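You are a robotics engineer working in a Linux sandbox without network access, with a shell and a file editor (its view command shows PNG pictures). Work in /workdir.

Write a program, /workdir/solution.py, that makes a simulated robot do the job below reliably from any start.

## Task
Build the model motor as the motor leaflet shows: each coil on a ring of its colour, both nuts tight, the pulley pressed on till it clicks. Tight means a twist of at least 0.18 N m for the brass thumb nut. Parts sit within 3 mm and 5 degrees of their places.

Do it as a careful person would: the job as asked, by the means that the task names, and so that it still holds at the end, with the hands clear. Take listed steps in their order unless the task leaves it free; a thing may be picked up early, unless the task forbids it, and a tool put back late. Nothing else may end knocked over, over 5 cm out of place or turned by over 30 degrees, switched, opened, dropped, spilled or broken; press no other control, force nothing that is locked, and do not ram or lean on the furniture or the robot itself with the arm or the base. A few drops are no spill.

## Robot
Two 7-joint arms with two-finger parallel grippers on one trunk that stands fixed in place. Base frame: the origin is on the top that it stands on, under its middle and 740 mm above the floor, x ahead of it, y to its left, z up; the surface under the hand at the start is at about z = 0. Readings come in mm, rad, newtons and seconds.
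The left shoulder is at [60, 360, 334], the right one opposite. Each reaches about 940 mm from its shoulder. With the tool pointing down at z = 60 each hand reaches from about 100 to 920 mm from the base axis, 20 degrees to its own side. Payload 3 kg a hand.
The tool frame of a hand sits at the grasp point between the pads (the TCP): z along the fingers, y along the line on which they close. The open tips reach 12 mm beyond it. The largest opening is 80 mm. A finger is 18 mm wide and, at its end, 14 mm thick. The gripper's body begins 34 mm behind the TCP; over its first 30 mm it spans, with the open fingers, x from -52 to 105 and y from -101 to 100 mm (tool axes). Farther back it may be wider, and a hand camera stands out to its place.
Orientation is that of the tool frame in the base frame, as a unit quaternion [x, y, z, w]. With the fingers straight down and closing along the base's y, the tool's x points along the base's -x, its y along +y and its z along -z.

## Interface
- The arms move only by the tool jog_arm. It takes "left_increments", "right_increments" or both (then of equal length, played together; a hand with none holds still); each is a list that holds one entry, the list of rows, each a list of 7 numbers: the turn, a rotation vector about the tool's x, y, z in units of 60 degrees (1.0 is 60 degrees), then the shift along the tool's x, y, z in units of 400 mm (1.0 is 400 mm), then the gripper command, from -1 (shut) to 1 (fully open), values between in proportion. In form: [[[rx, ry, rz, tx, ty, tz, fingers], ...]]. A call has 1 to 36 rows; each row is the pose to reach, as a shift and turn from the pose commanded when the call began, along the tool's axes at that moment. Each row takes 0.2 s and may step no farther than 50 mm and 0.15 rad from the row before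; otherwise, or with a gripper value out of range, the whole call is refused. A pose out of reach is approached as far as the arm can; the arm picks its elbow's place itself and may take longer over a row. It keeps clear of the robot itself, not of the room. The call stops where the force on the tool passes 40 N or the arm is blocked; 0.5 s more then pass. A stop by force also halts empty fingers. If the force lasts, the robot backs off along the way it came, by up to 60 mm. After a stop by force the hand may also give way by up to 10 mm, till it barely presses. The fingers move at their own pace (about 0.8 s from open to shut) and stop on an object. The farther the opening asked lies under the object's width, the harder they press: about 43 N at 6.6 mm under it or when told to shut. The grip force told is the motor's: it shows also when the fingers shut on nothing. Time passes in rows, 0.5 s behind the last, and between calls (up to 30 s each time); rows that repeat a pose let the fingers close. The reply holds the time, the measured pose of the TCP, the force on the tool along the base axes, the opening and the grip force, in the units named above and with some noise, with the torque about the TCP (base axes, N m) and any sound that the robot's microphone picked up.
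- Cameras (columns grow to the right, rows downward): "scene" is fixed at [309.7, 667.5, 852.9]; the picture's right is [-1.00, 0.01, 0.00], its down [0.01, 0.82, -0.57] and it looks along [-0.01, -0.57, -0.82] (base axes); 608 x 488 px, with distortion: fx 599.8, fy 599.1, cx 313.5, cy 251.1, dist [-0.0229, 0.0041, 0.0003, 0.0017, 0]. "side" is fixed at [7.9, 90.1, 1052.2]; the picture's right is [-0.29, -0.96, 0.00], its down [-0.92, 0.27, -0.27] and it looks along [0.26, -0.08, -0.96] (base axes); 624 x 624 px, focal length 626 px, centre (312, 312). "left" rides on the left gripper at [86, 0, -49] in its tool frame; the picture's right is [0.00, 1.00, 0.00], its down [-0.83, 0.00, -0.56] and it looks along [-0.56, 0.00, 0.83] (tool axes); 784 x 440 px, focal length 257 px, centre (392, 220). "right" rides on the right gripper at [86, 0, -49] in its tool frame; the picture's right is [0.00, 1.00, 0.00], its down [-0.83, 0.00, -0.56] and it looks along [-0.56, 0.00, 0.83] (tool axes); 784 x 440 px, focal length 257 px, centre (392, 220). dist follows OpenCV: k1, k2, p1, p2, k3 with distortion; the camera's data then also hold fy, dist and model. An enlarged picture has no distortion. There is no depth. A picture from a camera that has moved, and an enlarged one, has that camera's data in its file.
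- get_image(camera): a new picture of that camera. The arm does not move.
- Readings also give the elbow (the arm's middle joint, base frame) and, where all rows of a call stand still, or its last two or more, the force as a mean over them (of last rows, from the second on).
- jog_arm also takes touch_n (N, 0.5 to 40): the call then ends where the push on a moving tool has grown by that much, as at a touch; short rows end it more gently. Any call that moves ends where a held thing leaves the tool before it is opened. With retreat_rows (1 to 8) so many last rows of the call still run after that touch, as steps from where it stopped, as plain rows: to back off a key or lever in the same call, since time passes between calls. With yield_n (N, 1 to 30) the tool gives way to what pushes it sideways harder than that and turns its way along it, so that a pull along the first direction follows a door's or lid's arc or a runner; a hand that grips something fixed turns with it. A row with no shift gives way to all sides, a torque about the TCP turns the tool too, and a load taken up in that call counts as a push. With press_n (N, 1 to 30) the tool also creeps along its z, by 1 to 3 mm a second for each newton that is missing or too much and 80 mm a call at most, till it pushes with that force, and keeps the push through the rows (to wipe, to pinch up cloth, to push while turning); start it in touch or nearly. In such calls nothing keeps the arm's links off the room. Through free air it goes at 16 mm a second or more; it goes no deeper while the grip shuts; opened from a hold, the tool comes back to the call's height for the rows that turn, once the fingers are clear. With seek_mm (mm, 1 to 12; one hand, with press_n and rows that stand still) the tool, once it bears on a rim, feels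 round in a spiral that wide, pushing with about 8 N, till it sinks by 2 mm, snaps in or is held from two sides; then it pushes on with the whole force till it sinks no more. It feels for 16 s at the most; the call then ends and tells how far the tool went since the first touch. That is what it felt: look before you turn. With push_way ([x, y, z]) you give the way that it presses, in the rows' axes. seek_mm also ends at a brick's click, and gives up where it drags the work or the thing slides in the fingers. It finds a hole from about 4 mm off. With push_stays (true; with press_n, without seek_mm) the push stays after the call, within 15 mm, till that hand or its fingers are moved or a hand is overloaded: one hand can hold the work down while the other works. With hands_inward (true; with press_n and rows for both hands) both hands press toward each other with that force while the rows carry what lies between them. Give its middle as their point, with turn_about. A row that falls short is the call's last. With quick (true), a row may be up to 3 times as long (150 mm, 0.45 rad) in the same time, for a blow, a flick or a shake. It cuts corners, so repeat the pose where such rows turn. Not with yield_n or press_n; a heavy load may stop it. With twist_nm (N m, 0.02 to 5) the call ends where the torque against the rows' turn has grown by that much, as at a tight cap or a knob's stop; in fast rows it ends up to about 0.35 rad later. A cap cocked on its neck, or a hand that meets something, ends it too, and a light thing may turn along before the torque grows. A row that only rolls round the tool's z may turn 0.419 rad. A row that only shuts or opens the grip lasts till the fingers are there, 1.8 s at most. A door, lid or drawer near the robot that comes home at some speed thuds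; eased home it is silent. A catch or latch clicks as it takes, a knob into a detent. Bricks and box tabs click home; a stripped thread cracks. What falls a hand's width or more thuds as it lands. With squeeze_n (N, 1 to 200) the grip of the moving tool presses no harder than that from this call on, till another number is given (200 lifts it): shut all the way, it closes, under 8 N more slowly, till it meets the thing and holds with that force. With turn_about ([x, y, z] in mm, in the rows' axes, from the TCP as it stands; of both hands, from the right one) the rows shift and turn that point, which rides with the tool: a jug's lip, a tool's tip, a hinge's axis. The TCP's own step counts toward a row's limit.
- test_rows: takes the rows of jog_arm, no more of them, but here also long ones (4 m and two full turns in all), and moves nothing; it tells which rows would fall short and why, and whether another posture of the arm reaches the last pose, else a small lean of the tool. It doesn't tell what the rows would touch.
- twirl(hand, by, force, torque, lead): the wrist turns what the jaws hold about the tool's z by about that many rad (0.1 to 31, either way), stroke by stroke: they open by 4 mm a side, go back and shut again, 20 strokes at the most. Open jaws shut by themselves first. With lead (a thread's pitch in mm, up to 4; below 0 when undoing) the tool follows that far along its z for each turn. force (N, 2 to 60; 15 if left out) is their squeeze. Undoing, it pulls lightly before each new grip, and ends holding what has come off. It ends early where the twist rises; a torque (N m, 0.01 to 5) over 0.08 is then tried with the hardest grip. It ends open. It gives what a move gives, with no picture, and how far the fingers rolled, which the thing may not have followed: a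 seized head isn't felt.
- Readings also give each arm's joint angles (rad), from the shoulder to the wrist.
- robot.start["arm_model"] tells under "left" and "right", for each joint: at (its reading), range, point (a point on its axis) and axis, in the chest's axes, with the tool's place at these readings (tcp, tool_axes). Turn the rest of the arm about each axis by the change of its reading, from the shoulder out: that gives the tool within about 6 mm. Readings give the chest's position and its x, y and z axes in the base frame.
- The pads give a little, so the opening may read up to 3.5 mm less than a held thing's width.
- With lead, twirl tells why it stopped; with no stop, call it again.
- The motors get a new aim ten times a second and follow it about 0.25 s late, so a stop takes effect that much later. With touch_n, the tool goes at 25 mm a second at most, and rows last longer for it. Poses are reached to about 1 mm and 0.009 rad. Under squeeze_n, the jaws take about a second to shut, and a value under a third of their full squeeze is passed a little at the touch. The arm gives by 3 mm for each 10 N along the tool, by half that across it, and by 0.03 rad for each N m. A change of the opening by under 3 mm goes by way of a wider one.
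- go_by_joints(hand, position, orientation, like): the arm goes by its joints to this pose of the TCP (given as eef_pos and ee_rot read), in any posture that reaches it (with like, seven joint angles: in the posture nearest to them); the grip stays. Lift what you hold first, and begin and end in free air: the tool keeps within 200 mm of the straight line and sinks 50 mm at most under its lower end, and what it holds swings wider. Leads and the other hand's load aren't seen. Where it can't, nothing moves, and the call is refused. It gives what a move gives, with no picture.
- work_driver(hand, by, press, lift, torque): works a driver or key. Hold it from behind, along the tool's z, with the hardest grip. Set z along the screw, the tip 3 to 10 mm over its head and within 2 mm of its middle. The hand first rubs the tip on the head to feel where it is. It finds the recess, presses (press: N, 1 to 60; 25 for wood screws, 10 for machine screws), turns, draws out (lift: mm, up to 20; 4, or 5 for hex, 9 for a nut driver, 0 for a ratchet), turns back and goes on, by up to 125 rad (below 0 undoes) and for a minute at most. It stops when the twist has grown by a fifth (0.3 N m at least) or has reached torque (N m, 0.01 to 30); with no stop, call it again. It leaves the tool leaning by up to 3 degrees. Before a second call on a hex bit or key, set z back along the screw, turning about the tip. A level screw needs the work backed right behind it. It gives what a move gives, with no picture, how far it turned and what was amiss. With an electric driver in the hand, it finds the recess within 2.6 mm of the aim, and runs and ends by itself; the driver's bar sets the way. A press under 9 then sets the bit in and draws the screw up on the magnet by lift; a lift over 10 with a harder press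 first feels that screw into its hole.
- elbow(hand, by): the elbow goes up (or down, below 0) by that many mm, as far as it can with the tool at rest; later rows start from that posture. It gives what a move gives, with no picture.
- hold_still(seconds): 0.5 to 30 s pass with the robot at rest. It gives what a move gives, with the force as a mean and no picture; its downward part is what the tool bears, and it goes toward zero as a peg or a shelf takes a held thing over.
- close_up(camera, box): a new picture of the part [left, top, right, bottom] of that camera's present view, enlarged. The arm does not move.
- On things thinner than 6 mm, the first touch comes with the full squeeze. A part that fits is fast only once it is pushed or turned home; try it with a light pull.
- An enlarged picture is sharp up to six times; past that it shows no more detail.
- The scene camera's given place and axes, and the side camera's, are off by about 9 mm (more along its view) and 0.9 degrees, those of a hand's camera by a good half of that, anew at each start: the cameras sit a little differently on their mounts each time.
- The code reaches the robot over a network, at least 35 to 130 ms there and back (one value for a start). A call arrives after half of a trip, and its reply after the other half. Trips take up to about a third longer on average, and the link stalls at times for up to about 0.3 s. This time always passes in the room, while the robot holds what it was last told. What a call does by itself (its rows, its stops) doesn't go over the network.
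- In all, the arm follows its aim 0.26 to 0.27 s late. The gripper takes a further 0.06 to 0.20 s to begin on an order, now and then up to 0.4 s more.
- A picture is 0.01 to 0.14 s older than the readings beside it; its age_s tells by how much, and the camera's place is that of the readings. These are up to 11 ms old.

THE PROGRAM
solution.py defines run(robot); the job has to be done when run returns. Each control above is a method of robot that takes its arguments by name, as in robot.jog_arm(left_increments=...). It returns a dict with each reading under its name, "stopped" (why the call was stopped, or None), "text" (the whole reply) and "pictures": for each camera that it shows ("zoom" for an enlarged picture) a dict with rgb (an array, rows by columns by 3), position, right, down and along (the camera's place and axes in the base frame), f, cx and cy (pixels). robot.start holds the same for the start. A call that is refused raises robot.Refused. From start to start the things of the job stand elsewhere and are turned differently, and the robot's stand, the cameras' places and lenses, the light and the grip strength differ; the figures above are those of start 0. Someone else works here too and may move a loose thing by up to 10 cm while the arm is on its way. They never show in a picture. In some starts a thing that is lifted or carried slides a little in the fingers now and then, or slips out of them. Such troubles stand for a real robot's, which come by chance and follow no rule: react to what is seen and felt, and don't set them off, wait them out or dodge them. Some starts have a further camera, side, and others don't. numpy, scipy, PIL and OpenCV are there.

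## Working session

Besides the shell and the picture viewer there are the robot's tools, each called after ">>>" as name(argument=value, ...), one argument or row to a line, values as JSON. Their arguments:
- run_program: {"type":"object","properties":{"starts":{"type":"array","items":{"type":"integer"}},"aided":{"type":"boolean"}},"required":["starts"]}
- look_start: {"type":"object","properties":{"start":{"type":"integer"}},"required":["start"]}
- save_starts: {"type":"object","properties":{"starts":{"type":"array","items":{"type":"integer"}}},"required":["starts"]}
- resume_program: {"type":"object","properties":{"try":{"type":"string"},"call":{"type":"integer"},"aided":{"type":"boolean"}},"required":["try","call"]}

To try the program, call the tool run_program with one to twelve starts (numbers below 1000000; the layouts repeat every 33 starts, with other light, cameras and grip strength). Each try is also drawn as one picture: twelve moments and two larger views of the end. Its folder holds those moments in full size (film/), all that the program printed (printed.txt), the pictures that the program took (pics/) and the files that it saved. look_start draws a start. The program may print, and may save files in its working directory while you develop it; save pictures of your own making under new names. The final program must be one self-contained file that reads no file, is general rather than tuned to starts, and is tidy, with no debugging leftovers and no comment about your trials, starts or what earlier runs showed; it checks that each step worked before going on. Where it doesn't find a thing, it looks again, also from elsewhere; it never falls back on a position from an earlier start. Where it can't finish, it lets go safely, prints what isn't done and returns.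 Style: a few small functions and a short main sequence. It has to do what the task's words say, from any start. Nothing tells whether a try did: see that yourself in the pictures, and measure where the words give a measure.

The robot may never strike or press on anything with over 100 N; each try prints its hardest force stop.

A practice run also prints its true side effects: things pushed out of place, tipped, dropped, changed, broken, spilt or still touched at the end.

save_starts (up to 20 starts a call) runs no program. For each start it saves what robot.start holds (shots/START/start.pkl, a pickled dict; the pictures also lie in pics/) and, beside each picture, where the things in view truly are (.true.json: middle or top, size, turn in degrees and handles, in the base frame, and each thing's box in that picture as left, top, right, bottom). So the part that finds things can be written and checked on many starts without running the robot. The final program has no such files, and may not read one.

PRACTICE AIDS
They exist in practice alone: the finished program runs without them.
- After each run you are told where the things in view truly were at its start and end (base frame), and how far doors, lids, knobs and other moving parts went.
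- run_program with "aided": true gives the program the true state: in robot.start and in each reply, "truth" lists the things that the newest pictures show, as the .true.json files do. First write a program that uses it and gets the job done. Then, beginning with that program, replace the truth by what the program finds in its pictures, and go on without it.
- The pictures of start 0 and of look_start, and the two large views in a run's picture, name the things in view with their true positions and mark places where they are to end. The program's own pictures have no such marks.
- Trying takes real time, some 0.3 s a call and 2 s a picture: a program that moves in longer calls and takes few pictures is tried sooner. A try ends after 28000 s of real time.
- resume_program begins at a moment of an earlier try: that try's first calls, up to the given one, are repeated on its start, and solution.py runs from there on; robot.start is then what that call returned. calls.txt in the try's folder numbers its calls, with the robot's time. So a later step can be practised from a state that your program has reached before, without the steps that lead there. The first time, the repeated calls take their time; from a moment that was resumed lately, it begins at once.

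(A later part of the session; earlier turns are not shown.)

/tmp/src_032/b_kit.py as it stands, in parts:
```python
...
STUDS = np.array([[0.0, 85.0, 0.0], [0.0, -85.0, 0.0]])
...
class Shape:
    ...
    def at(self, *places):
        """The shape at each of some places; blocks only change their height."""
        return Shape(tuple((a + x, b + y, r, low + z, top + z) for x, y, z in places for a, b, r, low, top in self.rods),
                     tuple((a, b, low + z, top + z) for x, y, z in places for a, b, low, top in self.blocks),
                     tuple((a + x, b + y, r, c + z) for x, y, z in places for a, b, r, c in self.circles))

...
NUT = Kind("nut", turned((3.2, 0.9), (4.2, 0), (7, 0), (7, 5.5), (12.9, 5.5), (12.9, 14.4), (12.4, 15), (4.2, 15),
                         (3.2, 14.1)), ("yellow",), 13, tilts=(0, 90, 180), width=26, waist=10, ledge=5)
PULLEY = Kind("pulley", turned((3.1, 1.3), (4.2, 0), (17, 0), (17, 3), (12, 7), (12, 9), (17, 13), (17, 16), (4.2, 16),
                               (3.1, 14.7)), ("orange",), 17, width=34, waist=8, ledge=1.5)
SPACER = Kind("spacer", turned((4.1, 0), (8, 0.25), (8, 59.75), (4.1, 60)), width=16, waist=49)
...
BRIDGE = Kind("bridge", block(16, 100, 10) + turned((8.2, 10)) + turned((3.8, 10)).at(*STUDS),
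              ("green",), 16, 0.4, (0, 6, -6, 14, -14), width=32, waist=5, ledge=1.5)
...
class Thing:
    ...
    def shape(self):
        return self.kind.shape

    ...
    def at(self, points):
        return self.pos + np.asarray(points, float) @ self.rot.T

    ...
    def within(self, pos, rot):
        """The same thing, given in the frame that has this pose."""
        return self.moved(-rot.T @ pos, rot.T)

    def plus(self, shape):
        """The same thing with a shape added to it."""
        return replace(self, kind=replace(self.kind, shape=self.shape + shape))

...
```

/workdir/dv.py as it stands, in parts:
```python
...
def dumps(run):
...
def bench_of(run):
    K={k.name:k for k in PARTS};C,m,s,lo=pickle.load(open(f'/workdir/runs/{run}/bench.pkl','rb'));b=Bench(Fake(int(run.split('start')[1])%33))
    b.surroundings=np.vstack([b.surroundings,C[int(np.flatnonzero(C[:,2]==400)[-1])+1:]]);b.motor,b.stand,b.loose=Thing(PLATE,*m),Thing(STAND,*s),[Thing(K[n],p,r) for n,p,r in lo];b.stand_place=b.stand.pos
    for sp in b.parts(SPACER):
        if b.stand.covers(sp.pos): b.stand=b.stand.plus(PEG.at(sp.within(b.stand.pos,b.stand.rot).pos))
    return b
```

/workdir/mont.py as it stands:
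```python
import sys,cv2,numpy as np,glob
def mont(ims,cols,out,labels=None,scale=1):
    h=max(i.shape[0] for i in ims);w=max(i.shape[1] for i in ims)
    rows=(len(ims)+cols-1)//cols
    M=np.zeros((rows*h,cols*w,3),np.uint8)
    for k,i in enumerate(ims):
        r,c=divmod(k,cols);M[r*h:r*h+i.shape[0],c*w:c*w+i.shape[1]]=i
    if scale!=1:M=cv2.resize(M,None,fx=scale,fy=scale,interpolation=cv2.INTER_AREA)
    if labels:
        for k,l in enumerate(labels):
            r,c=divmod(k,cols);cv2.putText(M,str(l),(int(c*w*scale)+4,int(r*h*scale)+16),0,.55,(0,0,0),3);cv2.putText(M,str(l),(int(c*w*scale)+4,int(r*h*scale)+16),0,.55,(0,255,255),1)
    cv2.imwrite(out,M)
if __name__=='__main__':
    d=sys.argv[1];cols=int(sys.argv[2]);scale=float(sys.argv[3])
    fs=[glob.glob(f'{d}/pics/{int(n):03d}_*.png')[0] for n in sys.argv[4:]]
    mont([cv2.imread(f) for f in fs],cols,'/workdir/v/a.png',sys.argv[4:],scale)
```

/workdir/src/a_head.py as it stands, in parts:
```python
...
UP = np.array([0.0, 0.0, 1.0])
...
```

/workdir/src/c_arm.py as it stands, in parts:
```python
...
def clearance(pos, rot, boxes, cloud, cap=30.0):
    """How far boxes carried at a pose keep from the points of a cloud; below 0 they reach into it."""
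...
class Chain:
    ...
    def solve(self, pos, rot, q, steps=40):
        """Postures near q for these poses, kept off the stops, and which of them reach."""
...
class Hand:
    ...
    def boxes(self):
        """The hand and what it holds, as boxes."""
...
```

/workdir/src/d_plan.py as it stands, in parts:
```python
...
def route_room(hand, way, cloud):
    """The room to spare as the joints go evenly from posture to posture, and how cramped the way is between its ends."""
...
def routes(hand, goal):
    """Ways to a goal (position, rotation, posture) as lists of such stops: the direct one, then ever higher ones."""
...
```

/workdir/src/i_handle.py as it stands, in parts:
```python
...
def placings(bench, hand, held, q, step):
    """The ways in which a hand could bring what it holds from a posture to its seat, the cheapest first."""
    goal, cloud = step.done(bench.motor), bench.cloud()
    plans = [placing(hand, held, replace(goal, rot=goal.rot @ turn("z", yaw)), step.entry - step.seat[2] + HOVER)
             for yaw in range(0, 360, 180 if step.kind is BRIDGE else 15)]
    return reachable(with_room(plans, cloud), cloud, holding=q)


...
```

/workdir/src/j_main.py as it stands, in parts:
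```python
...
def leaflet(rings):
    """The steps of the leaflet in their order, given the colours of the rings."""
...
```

View /workdir/runs/036_start265/film.png

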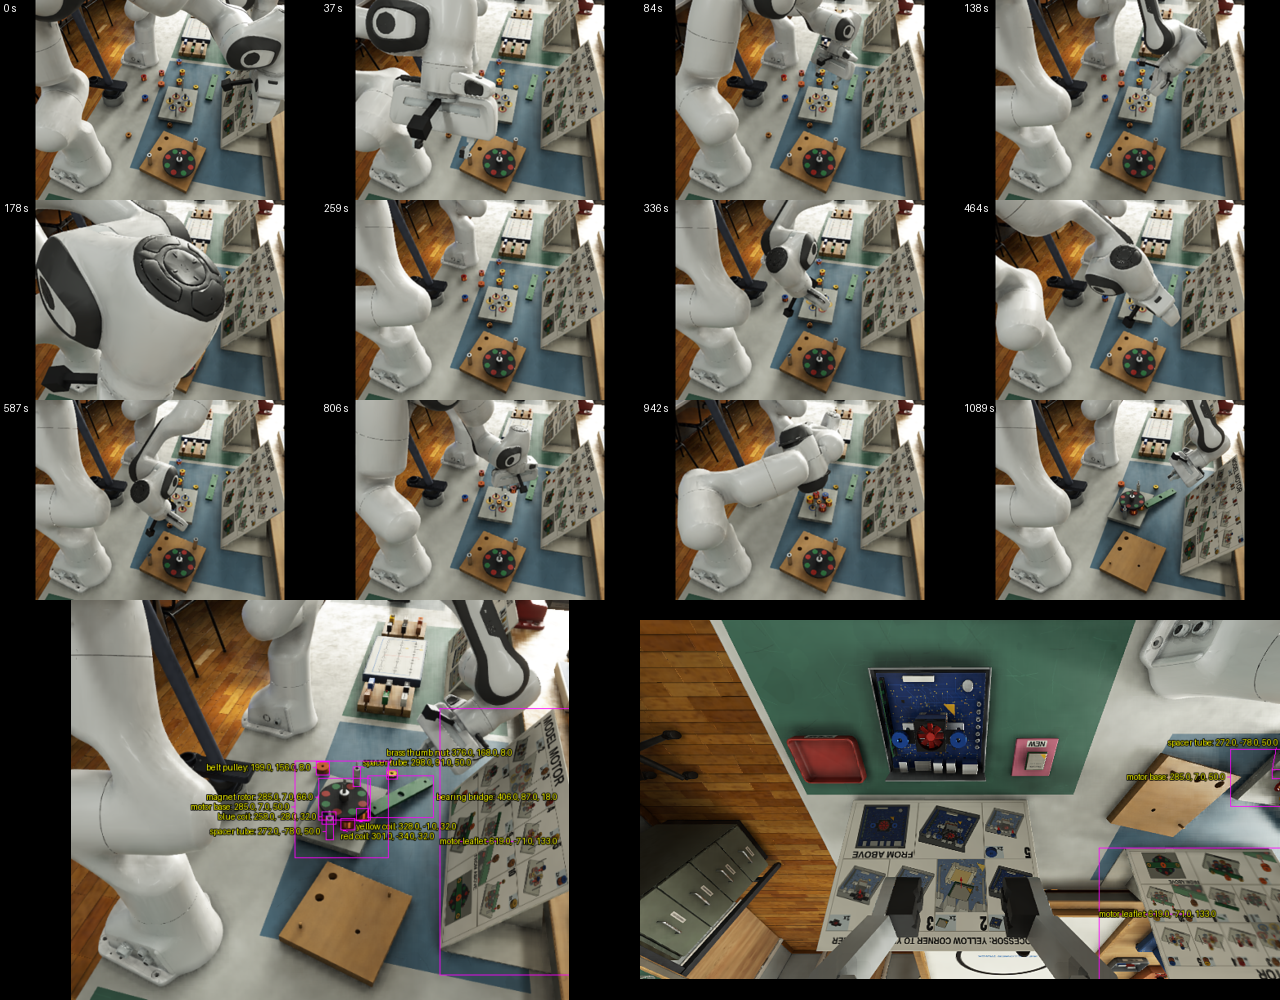

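```bash
cd /workdir; grep -v '^  #' runs/036_start265/log.txt | cut -c1-200 | head -80
```

```text
begin wall 05:53:21
survey 15 [] [array([ 5.2, -1.6, -8.1]), array([-0.3, -1.4,  5.8])]
===== bush 136 wall 05:58:06
   plan left  tilt 0 cost 19 open 33.0 [ 145.6 -193.1    9. ] wrist 0
   close look bush [0.  0.6 0. ] 0 0.81
TROUBLE it slipped out of the fingers 
   plan left  tilt 15 cost 25 open 34.0 [ 298.9 -100.9    9. ] wrist 0
   close look bush [0.4 1.3 0. ] 180 0.76
   plan left  tilt -15 cost 259 open 34.0 [ 164.2 -193.9   11.7] wrist 0
   close look bush [-0.1  0.6 -0. ] 90 0.81
TROUBLE it slipped out of the fingers 
   motor [315.1  30.4  -0.1] [-0.2 -0.  -0.1] -0.01 0.76
   sits [ 0.8 -0.5 -0.6] 0.5 0.08 0.11
   plan left  tilt 15 cost 25 open 34.0 [ 299.5 -101.     9. ] wrist 0
   close look bush [-0.4  1.1  0. ] 180 0.75
   plan left  tilt -30 cost 503 open 33.0 [299.  -99.9   9. ] wrist 0
   close look bush [ 0.6  0.2 -0. ] 180 0.62
TROUBLE the hand did not get all the way 
   motor [315.   30.4  -0.1] [-0.2 -0.  -0. ] -0.06 0.75
   sits [ 0.9 -0.  -0.8] 0.5 0.06 0.1
   plan left  tilt 15 cost 25 open 34.0 [ 298.5 -100.6    9. ] wrist 0
   close look bush [0.6 0.9 0. ] 180 0.74
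   plan right  tilt -30 cost 525 open 33.0 [299.2 -99.8   9. ] wrist 1
   close look bush [-0.6 -0.8 -0. ] 180 0.62
TROUBLE the hand did not get all the way 
   motor [314.9  30.4  -0.1] [-0.3 -0.2  0. ] -0.19 0.75
   sits [ 0.8 -0.4 -0.6] 0.5 0.08 0.1
   plan left  tilt 15 cost 25 open 34.0 [ 298.9 -100.8    9. ] wrist 0
   close look bush [0.3 1.  0. ] 180 0.75
   poor route right [ 149.7 -749.8  380.1] [ 298.5 -101.1  106.9] [] [-1.41, -0.49, 0.06, 2.44, 0.03, 1.2, -1.37] [-1.12, 0.91, 1.34, 2.87, -2.2, 0.52, 1.11]
   plan left  tilt -30 cost 534 open 33.0 [299.3 -99.8   9. ] wrist 0
   close look bush [ 0.8  0.3 -0. ] 180 0.6
TROUBLE the hand did not get all the way 
   motor [314.9  30.5  -0. ] [-0.3 -0.3  0.1] -0.25 0.75
   sits [ 0.7 -0.3 -0.6] 0.6 0.07 0.11
   plan left  tilt 15 cost 25 open 34.0 [ 299.6 -101.4    9. ] wrist 0
   close look bush [-0.4  1.5  0. ] 180 0.74
   plan left  tilt -15 cost 535 open 34.0 [299.2 -99.9   9. ] wrist 0
   close look bush [0.2 0.1 0. ] 180 0.64
   close look bush [5.1 3.1 0. ] 63 0.59
   plan right  tilt -15 cost 207 open 34.0 [470.9 354.7  10.9] wrist 0
   close look bush [0.6 0.4 0. ] 63 0.8
   close look bush [-1.6  0.1  0. ] 0 0.8
   plan right  tilt 0 cost 17 open 34.0 [ 493.1 -308.7    9. ] wrist 0
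   close look bush [ 0.1 -0.1  0. ] 0 0.72
   in hand [-0.9  0.1  0.4] [ 0.  -0.4  0. ] [0.66, 0.66, 0.65] at [-0.8  0.1 21.6]
   motor [315.2  30.7  -0. ] [0.3 0.2 0. ] -0.16 0.74
   depth [ 0.3 -0.1 -0.7]
   motor [315.2  30.9  -0.1] [-0.   0.2 -0.1] -0.18 0.72
   sits [-0.1 -0.1 -0.3] 0.5 0.75 0.74
===== red coil 681 wall 06:13:37
   plan right  tilt 0 cost 14 open 40.0 [ 97.6 182.7  12. ] wrist 0
   close look red coil [-0.2 -0.3 -0. ] 0 0.9
   poor route right [ 97.4 181.9 113.9] [293.2  69.3  92. ] [132, 48, 55, 68, 121, 288, 253] [1.37, 0.34, 0.13, 2.25, -0.09, 0.56, -0.26] [1.19, 0.28, -0.1, 2.43, 0.07, 0.43, -1.07]
   in hand [-0.6 -0.4  0.1] [ 0.3 -0.7  0. ] [0.72, 0.71, 0.72] at [-0.3 -0.4 24.2]
   motor [314.7  30.5  -0.1] [-0.5 -0.3  0. ] -0.18 0.8
   depth [ 0.  -0.1 -0.3]
   motor [314.8  30.6  -0.1] [0.1 0.1 0. ] -0.21 0.81
   sits [-0.2 -0.2 -0.7] 0.9 0.69 0.69
===== red coil 704 wall 06:14:11
   plan right  tilt -15 cost 15 open 40.0 [180.  242.8  12. ] wrist 0
   close look red coil [-0.3 -0.3 -0. ] 0 0.87
   in hand [-0.3 -0.2  0.7] [-0.  -0.5  0. ] [0.7, 0.69, 0.69] at [ 5.8 -0.2 26.3]
   motor [314.9  30.6  -0. ] [ 0.1 -0.1  0. ] -0.14 0.66
   depth [-0.3  0.2 -0.7]
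   motor [314.9  30.4  -0. ] [ 0.1 -0.2  0. ] -0.11 0.65
   sits [0.1 0.2 0.3] 0.9 0.71 0.71
===== yellow coil 729 wall 06:14:41
   plan right  tilt 0 cost 13 open 40.0 [288.6 271.7  12. ] wrist 0
   close look yellow coil [-0.2 -0.1 -0. ] 0 0.88
   in hand [-0.6 -0.1  3.2] [-0.1 -0.4 -0. ] [0.63, 0.75, 0.74] at [-0.2 -0.1 27.5]
   motor [315.2  30.5  -0.2] [ 0.3  0.2 -0.1] -0.23 0.76
   depth [0.1 0.3 0.3]
   motor [315.4  30.6  -0.2] [ 0.2  0.1 -0. ] -0.22 0.75
   sits [ 0.5  0.3 -0.1] 1.0 0.67 0.67
===== yellow coil 755 wall 06:15:35
   plan right  tilt 0 cost 12 open 40.0 [287.1 189.6  12. ] wrist 0
   close look yellow coil [-0.   0.1 -0. ] 0 0.87
   in hand [-0.3  0.1 -0.1] [-0.1 -0.9 -0. ] [0.7, 0.62, 0.73] at [ 0.2  0.1 23.7]
   motor [315.4  31.1  -0.2] [-0.   0.5  0. ] 0.01 0.66
```

```bash
cd /workdir; awk '/===== bush 136/,/TROUBLE it slipped/' runs/036_start265/log.txt | cut -c1-250; grep -n "TROUBLE" runs/036_start265/log.txt
```

```text
===== bush 136 wall 05:58:06
  #138 t139.6 jog_arm l [0. 0. 0.] {'squeeze_n': 200} -> [359.1, 30.2, 141.3] F[-0.3, 0.2, -0.8] T0.01 w32.6 g0.0  
  #139 t142.3 go_by_joints l   -> [370.1, -194.0, 111.6] F[-0.7, -0.2, 0.5] T0.01 w32.6 g0.0 dq 0.04 
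  #140 t144.4 go_by_joints l   -> [146.3, -193.2, 111.3] F[-0.6, 0.7, -0.1] T0.01 w32.6 g0.0 dq 0.06 
   plan left  tilt 0 cost 19 open 33.0 [ 145.6 -193.1    9. ] wrist 0
  #142 t147.9 jog_arm l [ 0.  0. 50.] {'touch_n': 8} -> [145.7, -193.1, 62.3] F[-0.1, -0.8, -0.4] T0.03 w32.6 g0.1  
  #143 close_up l {'box': [284, 187, 499, 308]} pic 44 
   close look bush [0.  0.6 0. ] 0 0.81
  #144 t149.2 go_by_joints l   -> [145.7, -192.9, 46.6] F[0.5, 0.0, 0.1] T0.01 w32.6 g0.2 dq 0.04 
  #145 t150.8 jog_arm l [ 0.  0. 25.] {'touch_n': 8} -> [145.6, -192.0, 21.9] F[-0.1, -0.6, -0.6] T-0.01 w32.6 g0.1  
  #146 t151.9 jog_arm l [0. 0. 0.] {'squeeze_n': 200} -> [145.6, -192.0, 22.0] F[0.4, -0.2, 1.1] T-0.02 w22.9 g40.8  
  #147 t153.1 jog_arm l [  0.   0. -15.] {'touch_n': 8} -> [145.6, -192.3, 36.6] F[-0.4, 0.5, -1.7] T-0.04 w22.9 g40.0  
  #148 t154.5 jog_arm l [  0.   0. -75.]  -> [145.5, -192.2, 111.6] F[0.2, -0.3, -0.6] T0.01 w0.0 g31.0  
TROUBLE it slipped out of the fingers 
101:TROUBLE it slipped out of the fingers 
164:TROUBLE it slipped out of the fingers 
230:TROUBLE the hand did not get all the way 
316:TROUBLE the hand did not get all the way 
407:TROUBLE the hand did not get all the way 
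834:TROUBLE it slipped out of the fingers 
```

```bash
cd /workdir; awk '/===== bridge/,0' runs/036_start265/log.txt | cut -c1-280
```

```text
===== bridge 914 wall 06:20:25
  #916 t1074.0 jog_arm l [0. 0. 0.] {'squeeze_n': 200} -> [313.9, -54.7, 116.5] F[-0.1, 0.3, 0.1] T0.01 w37.6 g0.0  
  #917 t1075.0 go_by_joints l   -> [313.8, -54.2, 150.0] F[0.6, -0.3, -0.4] T-0.01 w37.6 g0.0 dq 0.00 
  #918 t1076.5 go_by_joints l   -> [387.4, 95.2, 149.9] F[0.7, -0.4, -0.3] T0.01 w37.6 g0.0 dq 0.02 
  #919 t1078.5 go_by_joints l   -> [461.0, 245.9, 150.5] F[-0.1, 0.0, 0.7] T0.02 w37.6 g0.0 dq 0.01 
  #920 t1079.7 go_by_joints l   -> [461.3, 245.8, 72.1] F[1.2, 0.6, -0.4] T0.0 w37.6 g0.1 dq 0.00 
   plan left bold tilt 58 cost 46 open 38 [457. 197.   5.] wrist 0
  #922 t1080.8 jog_arm l [-8.5  0.   5.3] {'touch_n': 8} -> [461.4, 245.2, 62.7] F[-1.0, 0.4, 1.0] T-0.01 w37.6 g0.1  
  #923 close_up l {'box': [0, 0, 784, 440]} pic 204 
   close look bridge [ 0.2 -1.2  0. ] 0 0.82
  #924 t1081.9 go_by_joints l   -> [461.6, 244.2, 47.9] F[0.2, -0.5, 0.3] T0.03 w37.6 g0.1 dq 0.05 
  #925 t1083.5 jog_arm l [-21.2   0.   13.2] {'touch_n': 8} -> [461.9, 244.0, 21.8] F[-0.3, 0.0, 0.2] T-0.02 w37.6 g0.0  
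  #926 t1084.5 jog_arm l [0. 0. 0.] {'squeeze_n': 200} -> [461.9, 244.0, 21.9] F[-0.7, -0.1, 0.0] T0.0 w31.0 g39.5  
  #927 t1085.7 jog_arm l [12.7  0.  -7.9] {'touch_n': 8} -> [461.4, 243.9, 37.1] F[-0.9, 0.0, -1.7] T0.0 w31.0 g39.6  
  #928 t1086.8 jog_arm l [ 29.7   0.  -18.5]  -> [461.7, 244.0, 72.0] F[0.7, -0.4, -2.3] T0.02 w31.0 g40.0  
  #930 t1088.8 go_by_joints l   -> [440.0, 140.5, 106.0] F[0.1, -1.8, -0.1] T-0.09 w0.2 g30.6 dq 0.32 ['stopped (left hand): the held thing left the tool; the commanded pose is now the measured one']
TROUBLE it slipped out of the fingers 
cpu 196.140525336 wall 06:20:41
```

```bash
cd /workdir; ls runs/036_start265/film; tail -8 runs/036_start265/calls.txt | cut -c1-400; python3 - <<'E'
from PIL import Image
import glob
fs=sorted(glob.glob('runs/036_start265/film/*'))
print(fs)
ps=sorted(glob.glob('runs/036_start265/pics/*.png'))[-4:]
print(ps)
E
```

```text
00_0s.png
01_37s.png
02_84s.png
03_138s.png
04_178s.png
05_259s.png
06_336s.png
07_464s.png
08_587s.png
09_806s.png
10_942s.png
11_1089s.png
923 1080.9 s close_up
924 1081.9 s go_by_joints
925 1083.5 s jog_arm
926 1084.5 s jog_arm
927 1085.7 s jog_arm
928 1086.8 s jog_arm
929 1086.9 s test_rows
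930 1088.8 s go_by_joints
['runs/036_start265/film/00_0s.png', 'runs/036_start265/film/01_37s.png', 'runs/036_start265/film/02_84s.png', 'runs/036_start265/film/03_138s.png', 'runs/036_start265/film/04_178s.png', 'runs/036_start265/film/05_259s.png', 'runs/036_start265/film/06_336s.png', 'runs/036_start265/film/07_464s.png', 'runs/036_start265/film/08_587s.png', 'runs/036_start265/film/09_806s.png', 'runs/036_start265/film/10_942s.png', 'runs/036_start265/film/11_1089s.png']
['runs/036_start265/pics/963_zoom.png', 'runs/036_start265/pics/964_left.png', 'runs/036_start265/pics/969_left.png', 'runs/036_start265/pics/978_zoom.png']
```

```bash
cd /workdir; python3 - <<'E'
from PIL import Image
r='runs/036_start265/'
ims=[Image.open(r+f).convert('RGB') for f in ('film/10_942s.png','film/11_1089s.png','pics/969_left.png','pics/978_zoom.png')]
print([i.size for i in ims])
W=Image.new('RGB',(1568,440+500))
W.paste(ims[0].resize((800,500)),(0,0)); W.paste(ims[1].resize((800,500)),(784,0)); W.paste(ims[2],(0,500)); W.paste(ims[3],(784,500))
W.save('v/a.png')
E
grep -v '^  #' runs/036_start265/log.txt | tail -22 | cut -c1-200
```

```text
[(640, 400), (640, 400), (784, 440), (784, 440)]
===== spacer 864 wall 06:18:16
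   plan left  tilt 0 cost 13 open 26.0 [ 417.5 -200.8   50. ] wrist 0
   close look spacer [ 0.4  1.  -0. ] 0 0.75
   in hand [-0.3  0.9  0.3] [-0.   1.6  0. ] [0.62, 0.62, 0.63] at [-0.6  0.9 53.5]
   motor [315.2  29.3  -0. ] [-0.3 -1.5  0. ] -0.32 0.67
   depth [ 0.1  0.6 77.8]
   SEEK depth [0.7 0.9 0.6]
   motor [315.2  29.   -0. ] [-0.  -0.2 -0. ] -0.31 0.68
   sits [ 0.   1.1 -0.5] 0.6 0.56 0.56
===== spacer 887 wall 06:19:40
   plan left  tilt 15 cost 14 open 26.0 [ 269.3 -302.5   50. ] wrist 0
   close look spacer [ 0.1  1.1 -0. ] 0 0.69
   in hand [-0.3  0.7 -0.6] [-0.  -0.3 -0. ] [0.62, 0.59, 0.62] at [-12.9   0.7  49.5]
   motor [315.3  30.5  -0.1] [ 0.   1.4 -0. ] -0.27 0.77
   depth [-0.1 -0.6  0.5]
   motor [315.3  30.3  -0.1] [-0.  -0.2 -0.1] -0.25 0.78
   sits [-0.1 -0.6 -0. ] 0.7 0.52 0.53
===== bridge 914 wall 06:20:25
   plan left bold tilt 58 cost 46 open 38 [457. 197.   5.] wrist 0
   close look bridge [ 0.2 -1.2  0. ] 0 0.82
TROUBLE it slipped out of the fingers 
cpu 196.140525336 wall 06:20:41
```

View /workdir/v/a.png

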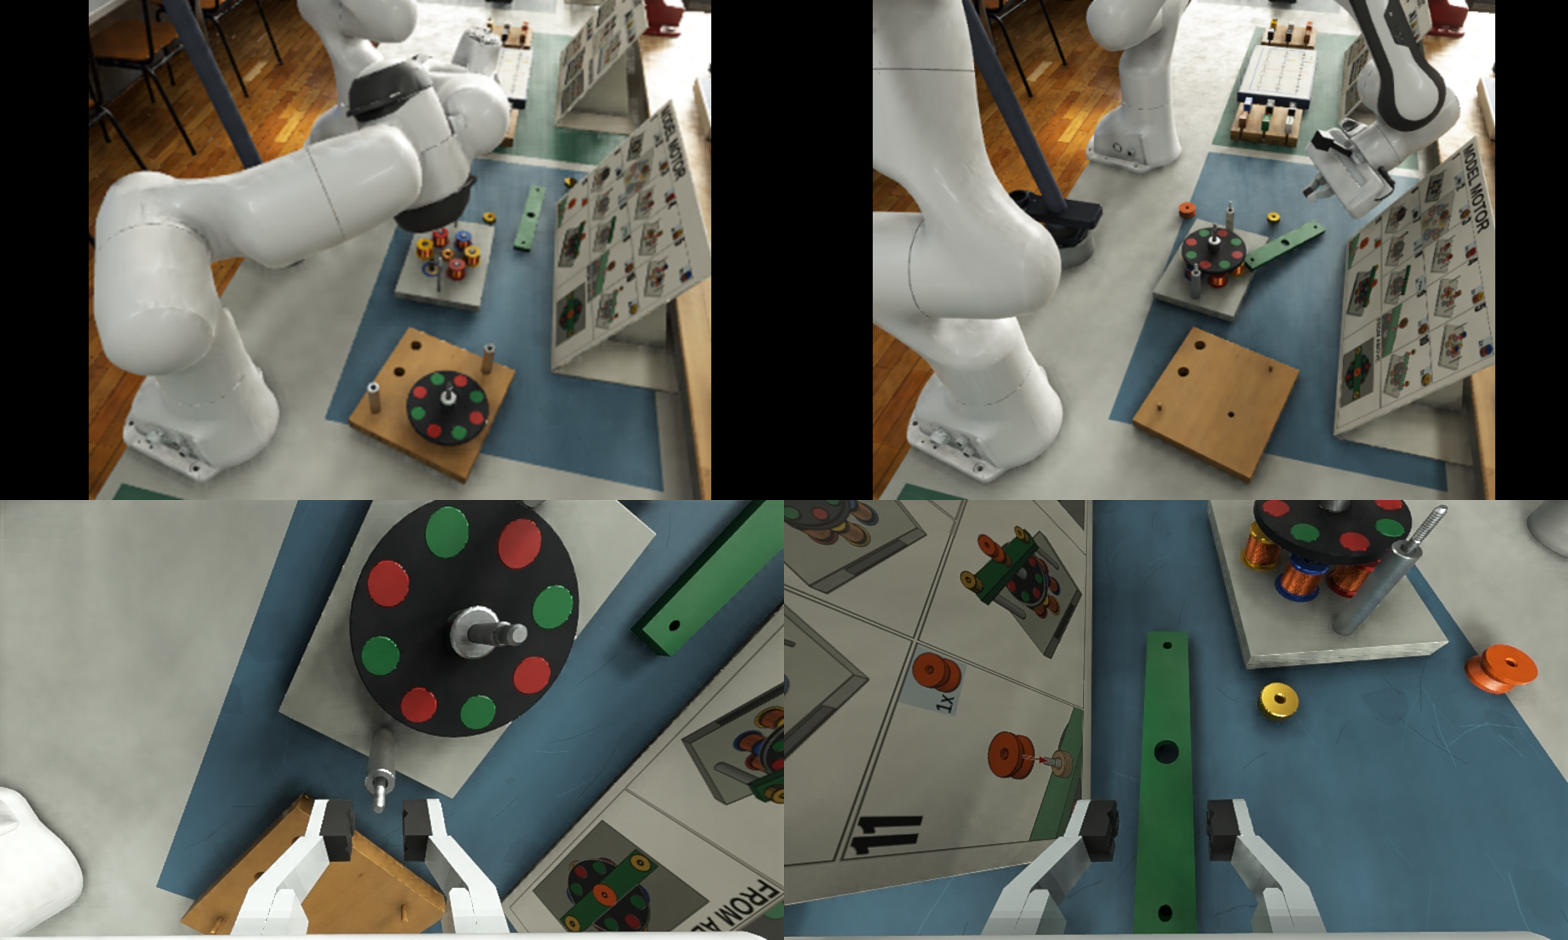

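```bash
cd /workdir; cat runs/036_start265/printed.txt | tail -5; cat dv.py; cat py.sh; cat src/f_map.py
```

```text
putting on the bush, attempt 3: the hand did not get all the way
putting on the bush, attempt 4: the hand did not get all the way
putting on the bush, attempt 5: the hand did not get all the way
putting on the bridge, attempt 1: it slipped out of the fingers
ENOUGH
"""offline access to the sources"""
import glob,pickle,json,sys,time
import numpy as np
np.set_printoptions(suppress=True,precision=2,linewidth=200)
for _f in sorted(glob.glob('/workdir/src/[a-z]_*.py')):
    exec(compile(open(_f).read(),_f,'exec'),globals())
def log(*a): print(*a)
def dump(*a,**k): pass
class Fake:
    def __init__(s,i): s.start=pickle.load(open(f'/workdir/shots/{i}/start.pkl','rb'))
def fake_hands(i=0):
    r=Fake(i);return [Hand(r,s) for s in('left','right')]
import cv2,os
from mont import mont
class H0:
    def __init__(s,mount=None): s.mount=np.zeros(6) if mount is None else np.array(mount,float);s.width=80.;s.white=np.ones(3)
_CAM=np.array([[0,1,0],[-0.8290,0,-0.5592],[-0.5592,0,0.8290]]).T
def pic(f):
    j=json.load(open(f[:-4]+'.json'));j['rgb']=cv2.imread(f)[:,:,::-1].copy();return j
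def view(f,hand=None,width=80.,n=None):
    if n is not None: f=glob.glob(f'/workdir/runs/{f}/pics/{n:03d}_*.png')[0]
    j=pic(f);h=hand or H0();A=Rotation.from_matrix(np.transpose([j[k] for k in('right','down','along')])).as_matrix()
    h.rot=A@_CAM.T;h.pos=np.array(j['position'])-h.rot@[86,0,-49];h.width=width
    v=View(j,h);v.name=f;return v
def draw(v,things,scale=1,screens=(),im=None,col=(0,255,0),label=True):
    if im is None: im=cv2.resize(v.rgb[:,:,::-1],None,fx=scale,fy=scale,interpolation=cv2.INTER_CUBIC)
    for t in things:
        p,n,l=outline(t,v,screens)
        for uv in (v.project(p)+.5)*scale-.5: cv2.circle(im,tuple(np.round(uv*8).astype(int).tolist()),6,col,-1,cv2.LINE_AA,3)
        if label and len(p): cv2.putText(im,f'{t.kind.name} {t.score:.2f}',tuple((v.project(p).max(0)*scale).astype(int).tolist()),0,.4,(0,255,255),1)
    return im
def crop(v,t,half,out=240,screens=(),dots=True):
    c=v.project(t.middle);r=half/v.pixel(t.middle);k=out/(2*r)
    M=np.array([[k,0,out/2-k*c[0]],[0,k,out/2-k*c[1]]]);im=cv2.warpAffine(v.rgb[:,:,::-1].copy(),M,(out,out),flags=cv2.INTER_CUBIC)
    if dots:
        for uv in v.project(outline(t,v,screens)[0]): cv2.circle(im,tuple(np.round((M@[*uv,1])*8).astype(int).tolist()),7,(0,255,0),-1,cv2.LINE_AA,3)
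    return im
KINDS={'bronze bush':BUSH,'brass thumb nut':NUT,'belt pulley':PULLEY,'spacer tube':SPACER,'magnet rotor':ROTOR,'bearing bridge':BRIDGE,**{k.name:k for k in COILS.values()}}
def true_things(i):
    from truth import things
    out=[]
    for t in things(i%33):
        k=KINDS.get(t['name'])
        if k:
            x=Thing(k,np.array([*t['centre'][:2],t['foot_top_z'][0]],float),turn('z',t['yaw']+90));x.t=t;out.append(x)
    return out
def load_survey(run,L=None,R=None):
    L=L or H0();R=R or H0();wide=[];tiles=[];h=None
    for f in sorted(glob.glob(f'/workdir/runs/{run}/pics/*.png')):
        b=os.path.basename(f)
        if b.startswith('000'):continue
        if 'zoom' not in b: h=L if 'left' in b else R;wide.append(view(f,h))
        else: tiles.append(view(f,h))
        if len(tiles)==18:break
    for h in(L,R):h.white=white_of([v for v in wide if v.hand is h])
    return wide,tiles
def plan_view(points,k=1.0):
    im=np.zeros((int(1050*k),int(2000*k),3),np.uint8);p=points[np.argsort(points[:,2])]
    ij=((p[:,:2]-CORNER)*k).astype(int);ok=((ij>=0)&(ij<im.shape[:2])).all(1);ij=ij[ok];z=p[ok,2]
    c=cv2.applyColorMap((np.sqrt(np.clip((z+10)/300,0,1))*255).astype(np.uint8)[:,None],cv2.COLORMAP_TURBO)[:,0]
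    for dx in(0,1):
        for dy in(0,1): im[np.minimum(ij[:,0]+dx,im.shape[0]-1),np.minimum(ij[:,1]+dy,im.shape[1]-1)]=c
    return im
STARTS=(34,38,40,53,55,54,62,42,36,39,52,64)

PLATES={34:(315,30),38:(315,30),40:(315,-70),53:(315,30),55:(265,-420),54:(315,-270),62:(265,-20),42:(315,-70),36:(315,130),39:(315,30),52:(315,230),64:(315,30)}
def calibrated(s):
    m=pickle.load(open('/workdir/v/mounts.pkl','rb'))[s];L,R=H0(m[0]),H0(m[1]);W,T=load_survey(f'019_start{s}',L,R)
    return L,R,W,T,Thing(PLATE,np.array([*PLATES[s],.3]))
KN={k.name:k for k in (*PARTS,PLATE,STAND)}
def dumps(run):
    files=[f for f in sorted(glob.glob(f'/workdir/runs/{run}/pics/*.png'),key=lambda f:int(os.path.basename(f).split('_')[0])) if not os.path.basename(f).startswith('000')]
    def th(x):
        if isinstance(x,list): return [th(y) for y in x]
        k=KN[x[0]]
        return Thing(replace(k,shape=Shape(*x[4])) if k is PLATE else k,x[1],x[2],x[3])
    class D:
        def __init__(s,tag,vs,ts): s.tag=tag;s.vs=vs;s.__dict__.update({k:th(t) for k,t in ts.items()});s.k=vs[0]['call']
        @property
        def view(s):
            d=s.vs[0];h=H0(d['mount']);h.white=d['white'];v=view(files[d['call']],h,d['width']);v.tool=d['tool'];assert np.allclose(v.place,d['place']);return v
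    return [D(*d) for d in pickle.load(open(f'/workdir/runs/{run}/dumps.pkl','rb'))]
def show(ds,cols=4,scale=.5,out='v/a.png',dots=True):
    ims=[]
    for d in ds:
        v=d.view;ims.append(draw(v,(d.found or [d.guess]) if dots else [],1,getattr(d,'screens',()),label=False))
    mont(ims,cols,'/workdir/'+out,[f"{d.tag} {d.k} {d.guess.kind.name} {d.found[0].score if d.found else 0:.2f}" for d in ds],scale)
def surveyed(run):
    """hands, wide views, large views and the plate of a dev run"""
    H={'left':H0(),'right':H0()}
    for tag,vs,ts in pickle.load(open(f'/workdir/runs/{run}/dumps.pkl','rb')): H[vs[0]['side']].mount=vs[0]['mount']
    W,T=load_survey(run,H['left'],H['right'])
    return H,W,T,Thing(PLATE,*pickle.load(open(f'/workdir/runs/{run}/bench.pkl','rb'))[1])
def bench_of(run):
    K={k.name:k for k in PARTS};C,m,s,lo=pickle.load(open(f'/workdir/runs/{run}/bench.pkl','rb'));b=Bench(Fake(int(run.split('start')[1])%33))
    b.surroundings=np.vstack([b.surroundings,C[int(np.flatnonzero(C[:,2]==400)[-1])+1:]]);b.motor,b.stand,b.loose=Thing(PLATE,*m),Thing(STAND,*s),[Thing(K[n],p,r) for n,p,r in lo];b.stand_place=b.stand.pos
    for sp in b.parts(SPACER):
        if b.stand.covers(sp.pos): b.stand=b.stand.plus(PEG.at(sp.within(b.stand.pos,b.stand.rot).pos))
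    return b
#!/bin/bash
cd /workdir; PYTHONPATH=/workdir:$PYTHONPATH exec python3 "$@"
# ---------------------------------------------------------------- seeing: the heights of the surroundings

CELL, CORNER, CELLS = 8.0, np.array([-160.0, -1000.0]), (115, 250)
FLOOR = -740.0


def texture(view):
    """A picture's fine pattern at even contrast, blank where the fingers are."""
    image = cv2.GaussianBlur(np.log(view.rgb.mean(2, dtype=np.float32) + 30), (0, 0), 0.6)
    fine = image - cv2.GaussianBlur(image, (0, 0), 2.5)
    return fine / np.sqrt(cv2.GaussianBlur(fine ** 2, (0, 0), 2.5) + 0.015 ** 2) * view.clear()


def level_map(view, z):
    """The matrix that takes (x, y, 1) on a level plane to a view's pixels."""
    lens = np.array([[view.f, 0, view.centre[0]], [0, view.f, view.centre[1]], [0, 0, 1]])
    return lens @ view.axes.T @ np.c_[np.eye(3)[:, :2], z * UP - view.eye]


def matched_points(view, others, patterns):
    """The points (in the camera's axes) at which a view's pattern is found again in others from the same height."""
    levels = view.eye[2] - 1 / np.linspace(1 / (view.eye[2] + 20), 1 / (view.eye[2] - 300), 110)
    best, found = np.zeros((2, *patterns[view][::2, ::2].shape), np.float32)
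    for z in (FLOOR, *levels):
        back, likeness = np.linalg.inv(level_map(view, z)), []
        for other in others:
            warped = cv2.warpPerspective(patterns[other], level_map(other, z) @ back, view.rgb.shape[1::-1],
                                         flags=cv2.INTER_LINEAR | cv2.WARP_INVERSE_MAP)
            likeness.append(cv2.GaussianBlur(cv2.pyrDown(patterns[view] * warped), (0, 0), 1.0))
        score = (np.sum(likeness, 0) - np.min(likeness, 0)) / (len(others) - 1)
        found[score > best], best = z, np.maximum(best, score)
    contrast = view.edges(1)[..., 0]
    on_edge = (contrast > 0.6 * cv2.dilate(contrast, np.ones((9, 9), np.uint8)))[::2, ::2]
    rows, columns = np.nonzero((best > 0.36) & on_edge & (found > FLOOR))
    rays = view.rays(2.0 * np.c_[columns, rows])
    return rays * ((found[rows, columns] - view.eye[2]) / rays[:, 2])[:, None] @ view.axes


def relief(views):
    """For each of a row of views, the points in space that it shares with its neighbours."""
    patterns = {view: texture(view) for view in views}
    return {view: matched_points(view, sorted(views, key=lambda v: abs(v.eye[1] - view.eye[1]))[1:5], patterns)
            for view in views}


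def agreed_points(reliefs):
    """The raised points that at least three views found, in the base frame."""
    clouds = [view.eye + points @ view.axes.T for view, points in reliefs.items()]
    clouds = [cloud[cloud[:, 2] > 12] for cloud in clouds]
    points = np.vstack(clouds)
    votes = sum(np.isfinite(KDTree(cloud).query(points, distance_upper_bound=5)[0]) for cloud in clouds)
    return points[votes >= 3]


def obstacles(points, things):
    """A cloud for all that stands about, from seen points; what these show of known things is left out."""
    for thing in things:
        points = points[KDTree(thing.skin).query(points)[0] > 14]
    cells = ((points[:, :2] - CORNER) // CELL).astype(int)
    inside = ((cells >= 0) & (cells < CELLS)).all(1)
    tops, counts = np.zeros((2, *CELLS), np.float32)
    np.maximum.at(tops, tuple(cells[inside].T), points[inside, 2])
    np.add.at(counts, tuple(cells[inside].T), 1)
    tops[cv2.blur(counts, (3, 3)) < 1] = 0
    tops = cv2.morphologyEx(tops, cv2.MORPH_CLOSE, np.ones((5, 5), np.uint8))
    _, islands, sizes, _ = cv2.connectedComponentsWithStats((tops > 0).astype(np.uint8))
    tops[sizes[islands, cv2.CC_STAT_AREA] < 40] = 0
    ahead = int((350 - CORNER[0]) / CELL)  # the plain tops and the backs of tall things out there do not show
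    tall = np.where(tops[ahead:] > 190, tops[ahead:] + 40, 0)
    tops[ahead:] = np.maximum(tops[ahead:], cv2.dilate(tall, np.ones((9, 1), np.uint8), anchor=(0, 8)))
    sides = cv2.erode(tops, np.ones((3, 3), np.uint8))
    return np.array([(*(CORNER + CELL * (np.array(cell) + 0.5)), z) for cell in zip(*np.nonzero(tops))
                     for z in np.arange(tops[cell], min(sides[cell] + 8, tops[cell] - 1), -14)]).reshape(-1, 3)
```

```bash
cd /workdir; cat > /tmp/r1.py <<'E'
from dv import *
run='036_start265'
b=bench_of(run); D=dumps(run)
b.motor=[d for d in D if d.tag=='motor'][-1].found[0].plus(SPACER.shape.at(STUDS[1]+20*UP))
br=[d for d in D if d.tag=='close'][-1].found[0]
b.loose=[t for t in b.loose if t.kind in (NUT,PULLEY)]
h=b.hands[0]; v=[d for d in D if d.tag=='close'][-1].vs[0]
rot=v['tool'][1]; pos=np.array([461.9,244.0,21.9]); print(rot)
h.held=br.within(pos,rot); h.pos=np.array([461.7,244,72.]); h.rot=rot; h.width=31
seeds,own=h.chain.seeds(h.pos[None],(0,),h.q)
q,g=h.chain.solve(h.pos[None].repeat(len(seeds),0),rot[None].repeat(len(seeds),0),seeds); print(q[g])
cloud=b.cloud()
S=b.surroundings; m=(S[:,0]>450)&(S[:,0]<700)&(S[:,1]>-200)&(S[:,1]<330)
L=S[m]
for y in range(-200,330,24):
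    s=L[(L[:,1]>=y)&(L[:,1]<y+24)]
    print(y,[int(s[(s[:,2]>z)&(s[:,2]<z+30),0].min(initial=999)) for z in range(0,300,30)])
for y in range(244,100,-15): print(y,clearance(np.array([461.7,y,72.]),rot,h.boxes(),S))
step=[s for s in leaflet(['red','yellow','blue']*2) if s.kind is BRIDGE][0]
for qq in q[g][:3]:
    h.q=qq
    ps=placings(b,h,h.held,h.q,step); print('plans',[(p.over,round(p.cost)) for p in ps])
    for p in ps[:1]:
        for stops in routes(h,(p.over,p.rot,p.q)):
            print([s[0].round().tolist() for s in stops], route_room(h,[h.q]+[s[2] for s in stops],cloud))
E
./py.sh /tmp/r1.py
```

```text
[[-0.05 -1.   -0.08]
 [-0.53  0.09 -0.84]
 [ 0.85 -0.   -0.53]]
[[ 0.02  0.39 -0.07  2.46  1.28  1.1   0.32]
 [ 1.81 -0.98 -2.04  2.57  0.18  0.48  1.02]
 [-0.79  0.51  0.73  2.49  1.02  0.8   0.46]]
-200 [999, 999, 999, 999, 999, 999, 999, 999, 999, 999]
-176 [524, 540, 556, 572, 580, 596, 612, 620, 628, 999]
-152 [524, 532, 556, 564, 580, 596, 612, 620, 628, 999]
-128 [516, 532, 548, 564, 580, 596, 612, 620, 620, 999]
-104 [524, 524, 540, 564, 580, 596, 612, 620, 620, 999]
-80 [516, 556, 556, 556, 580, 596, 612, 620, 628, 999]
-56 [516, 556, 564, 572, 580, 596, 612, 620, 628, 999]
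-32 [516, 524, 596, 596, 596, 604, 612, 620, 620, 999]
-8 [596, 596, 596, 596, 596, 596, 612, 620, 620, 644]
16 [524, 524, 564, 564, 580, 588, 612, 620, 620, 644]
40 [516, 524, 540, 564, 580, 596, 612, 612, 620, 644]
64 [524, 532, 540, 556, 580, 588, 612, 612, 620, 636]
88 [524, 524, 540, 556, 572, 588, 604, 612, 620, 636]
112 [524, 524, 540, 564, 572, 596, 612, 612, 620, 644]
136 [524, 524, 548, 564, 572, 588, 612, 612, 620, 636]
160 [516, 524, 548, 556, 572, 588, 612, 612, 620, 636]
184 [516, 516, 548, 556, 572, 588, 604, 612, 620, 636]
208 [516, 516, 548, 556, 572, 588, 604, 612, 620, 636]
232 [516, 516, 540, 556, 572, 588, 604, 612, 620, 636]
256 [572, 572, 572, 572, 572, 596, 612, 620, 620, 636]
280 [999, 999, 999, 999, 999, 999, 999, 999, 999, 999]
304 [999, 999, 999, 999, 999, 999, 999, 999, 999, 999]
328 [999, 999, 999, 999, 999, 999, 999, 999, 999, 999]
244 0.6596698760986328
229 -6.4034881591796875
214 -11.642356872558594
199 -12.301422119140625
184 -12.207267761230469
169 -12.102706909179688
154 -12.761726379394531
139 -11.925003051757812
124 -11.838350296020508
109 -8.224713325500488
plans [(array([314.8 , -18.18, 161.75]), 12)]
[[388.0, 113.0, 117.0], [315.0, -18.0, 162.0]] (np.float64(3.0), np.float64(69.2444303944749))
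[[416.0, 113.0, 117.0], [370.0, -18.0, 162.0], [315.0, -18.0, 162.0]] (np.float64(3.0), np.float64(0.0))
[[462.0, 244.0, 150.0], [388.0, 113.0, 156.0], [315.0, -18.0, 162.0]] (np.float64(3.0), np.float64(107.17186598620285))
[[462.0, 244.0, 150.0], [416.0, 113.0, 156.0], [370.0, -18.0, 162.0], [315.0, -18.0, 162.0]] (np.float64(3.0), np.float64(0.0))
[[462.0, 244.0, 200.0], [388.0, 113.0, 200.0], [315.0, -18.0, 200.0], [315.0, -18.0, 162.0]] (np.float64(3.0), np.float64(7.73952811602112))
[[462.0, 244.0, 200.0], [416.0, 113.0, 200.0], [370.0, -18.0, 200.0], [315.0, -18.0, 162.0]] (np.float64(3.0), np.float64(0.0))
[[462.0, 244.0, 260.0], [388.0, 113.0, 260.0], [315.0, -18.0, 260.0], [315.0, -18.0, 162.0]] (np.float64(3.0), np.float64(0.0))
[[462.0, 244.0, 260.0], [416.0, 113.0, 260.0], [370.0, -18.0, 260.0], [315.0, -18.0, 162.0]] (np.float64(3.0), np.float64(0.0))
[[462.0, 244.0, 340.0], [388.0, 113.0, 340.0], [315.0, -18.0, 340.0], [315.0, -18.0, 162.0]] (np.float64(3.0), np.float64(0.19463738982186832))
[[462.0, 244.0, 340.0], [416.0, 113.0, 340.0], [370.0, -18.0, 340.0], [315.0, -18.0, 162.0]] (np.float64(3.0), np.float64(0.0))
[[462.0, 244.0, 420.0], [388.0, 113.0, 420.0], [315.0, -18.0, 420.0], [315.0, -18.0, 162.0]] (np.float64(3.0), np.float64(0.19427716190859928))
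[[462.0, 244.0, 420.0], [416.0, 113.0, 420.0], [370.0, -18.0, 420.0], [315.0, -18.0, 162.0]] (np.float64(3.0), np.float64(0.0))
plans [(array([314.8 , -18.18, 161.75]), 12)]
[[425.0, 178.0, 94.0], [407.0, 146.0, 106.0], [388.0, 113.0, 117.0], [352.0, 47.0, 139.0], [315.0, -18.0, 162.0]] (np.float64(1.2699294663199936), np.float64(38.4398128845961))
[[450.0, 211.0, 83.0], [439.0, 178.0, 94.0], [416.0, 113.0, 117.0], [393.0, 47.0, 139.0], [370.0, -18.0, 162.0], [315.0, -18.0, 162.0]] (np.float64(-2.4904989946562353), np.float64(74.80682291690192))
[[462.0, 244.0, 150.0], [443.0, 211.0, 151.0], [425.0, 178.0, 153.0], [388.0, 113.0, 156.0], [315.0, -18.0, 162.0]] (np.float64(3.0), np.float64(73.91776058213262))
[[462.0, 244.0, 150.0], [450.0, 211.0, 151.0], [439.0, 178.0, 153.0], [416.0, 113.0, 156.0], [370.0, -18.0, 162.0], [315.0, -18.0, 162.0]] (np.float64(3.0), np.float64(0.0))
[[462.0, 244.0, 200.0], [443.0, 211.0, 200.0], [425.0, 178.0, 200.0], [388.0, 113.0, 200.0], [315.0, -18.0, 200.0], [315.0, -18.0, 162.0]] (np.float64(3.0), np.float64(0.0))
[[462.0, 244.0, 200.0], [450.0, 211.0, 200.0], [439.0, 178.0, 200.0], [416.0, 113.0, 200.0], [370.0, -18.0, 200.0], [315.0, -18.0, 162.0]] (np.float64(3.0), np.float64(0.0))
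[[462.0, 244.0, 260.0], [443.0, 211.0, 260.0], [425.0, 178.0, 260.0], [388.0, 113.0, 260.0], [315.0, -18.0, 260.0], [315.0, -18.0, 162.0]] (np.float64(3.0), np.float64(0.0))
[[462.0, 244.0, 260.0], [450.0, 211.0, 260.0], [439.0, 178.0, 260.0], [416.0, 113.0, 260.0], [370.0, -18.0, 260.0], [315.0, -18.0, 162.0]] (np.float64(3.0), np.float64(0.0))
[[462.0, 244.0, 340.0], [425.0, 178.0, 340.0], [388.0, 113.0, 340.0], [315.0, -18.0, 340.0], [315.0, -18.0, 162.0]] (np.float64(3.0), np.float64(0.19463738982186832))
[[462.0, 244.0, 340.0], [439.0, 178.0, 340.0], [416.0, 113.0, 340.0], [370.0, -18.0, 340.0], [315.0, -18.0, 162.0]] (np.float64(3.0), np.float64(0.0))
[[462.0, 244.0, 246.0], [462.0, 244.0, 420.0], [425.0, 178.0, 420.0], [388.0, 113.0, 420.0], [315.0, -18.0, 420.0], [315.0, -18.0, 162.0]] (np.float64(3.0), np.float64(0.19427716190859928))
[[462.0, 244.0, 246.0], [462.0, 244.0, 420.0], [439.0, 178.0, 420.0], [416.0, 113.0, 420.0], [370.0, -18.0, 420.0], [315.0, -18.0, 162.0]] (np.float64(3.0), np.float64(0.0))
plans [(array([314.8 , -18.18, 161.75]), 12)]
[[425.0, 178.0, 94.0], [388.0, 113.0, 117.0], [315.0, -18.0, 162.0]] (np.float64(3.0), np.float64(220.6010124945235))
[[439.0, 178.0, 94.0], [416.0, 113.0, 117.0], [370.0, -18.0, 162.0], [315.0, -18.0, 162.0]] (np.float64(3.0), np.float64(0.07045397878184101))
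[[462.0, 244.0, 150.0], [425.0, 178.0, 153.0], [388.0, 113.0, 156.0], [352.0, 47.0, 159.0], [315.0, -18.0, 162.0]] (np.float64(3.0), np.float64(46.29314327321457))
[[462.0, 244.0, 150.0], [439.0, 178.0, 153.0], [416.0, 113.0, 156.0], [370.0, -18.0, 162.0], [315.0, -18.0, 162.0]] (np.float64(3.0), np.float64(0.0))
[[462.0, 244.0, 200.0], [425.0, 178.0, 200.0], [388.0, 113.0, 200.0], [352.0, 47.0, 200.0], [315.0, -18.0, 200.0], [315.0, -18.0, 162.0]] (np.float64(3.0), np.float64(0.0))
[[462.0, 244.0, 200.0], [439.0, 178.0, 200.0], [416.0, 113.0, 200.0], [393.0, 47.0, 200.0], [370.0, -18.0, 200.0], [315.0, -18.0, 162.0]] (np.float64(3.0), np.float64(0.0))
[[462.0, 244.0, 260.0], [425.0, 178.0, 260.0], [388.0, 113.0, 260.0], [352.0, 47.0, 260.0], [315.0, -18.0, 260.0], [315.0, -18.0, 162.0]] (np.float64(3.0), np.float64(0.0))
[[462.0, 244.0, 260.0], [439.0, 178.0, 260.0], [416.0, 113.0, 260.0], [393.0, 47.0, 260.0], [370.0, -18.0, 260.0], [315.0, -18.0, 162.0]] (np.float64(3.0), np.float64(0.0))
[[462.0, 244.0, 340.0], [425.0, 178.0, 340.0], [388.0, 113.0, 340.0], [352.0, 47.0, 340.0], [315.0, -18.0, 340.0], [315.0, -18.0, 162.0]] (np.float64(3.0), np.float64(0.19463738982186832))
[[462.0, 244.0, 340.0], [439.0, 178.0, 340.0], [416.0, 113.0, 340.0], [393.0, 47.0, 340.0], [370.0, -18.0, 340.0], [315.0, -18.0, 162.0]] (np.float64(3.0), np.float64(0.0))
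[[462.0, 244.0, 246.0], [462.0, 244.0, 420.0], [425.0, 178.0, 420.0], [388.0, 113.0, 420.0], [352.0, 47.0, 420.0], [315.0, -18.0, 420.0], [315.0, -18.0, 162.0]] (np.float64(3.0), np.float64(0.19427716190859928))
[[462.0, 244.0, 246.0], [462.0, 244.0, 420.0], [439.0, 178.0, 420.0], [416.0, 113.0, 420.0], [393.0, 47.0, 420.0], [370.0, -18.0, 420.0], [315.0, -18.0, 162.0]] (np.float64(3.0), np.float64(0.0))
```

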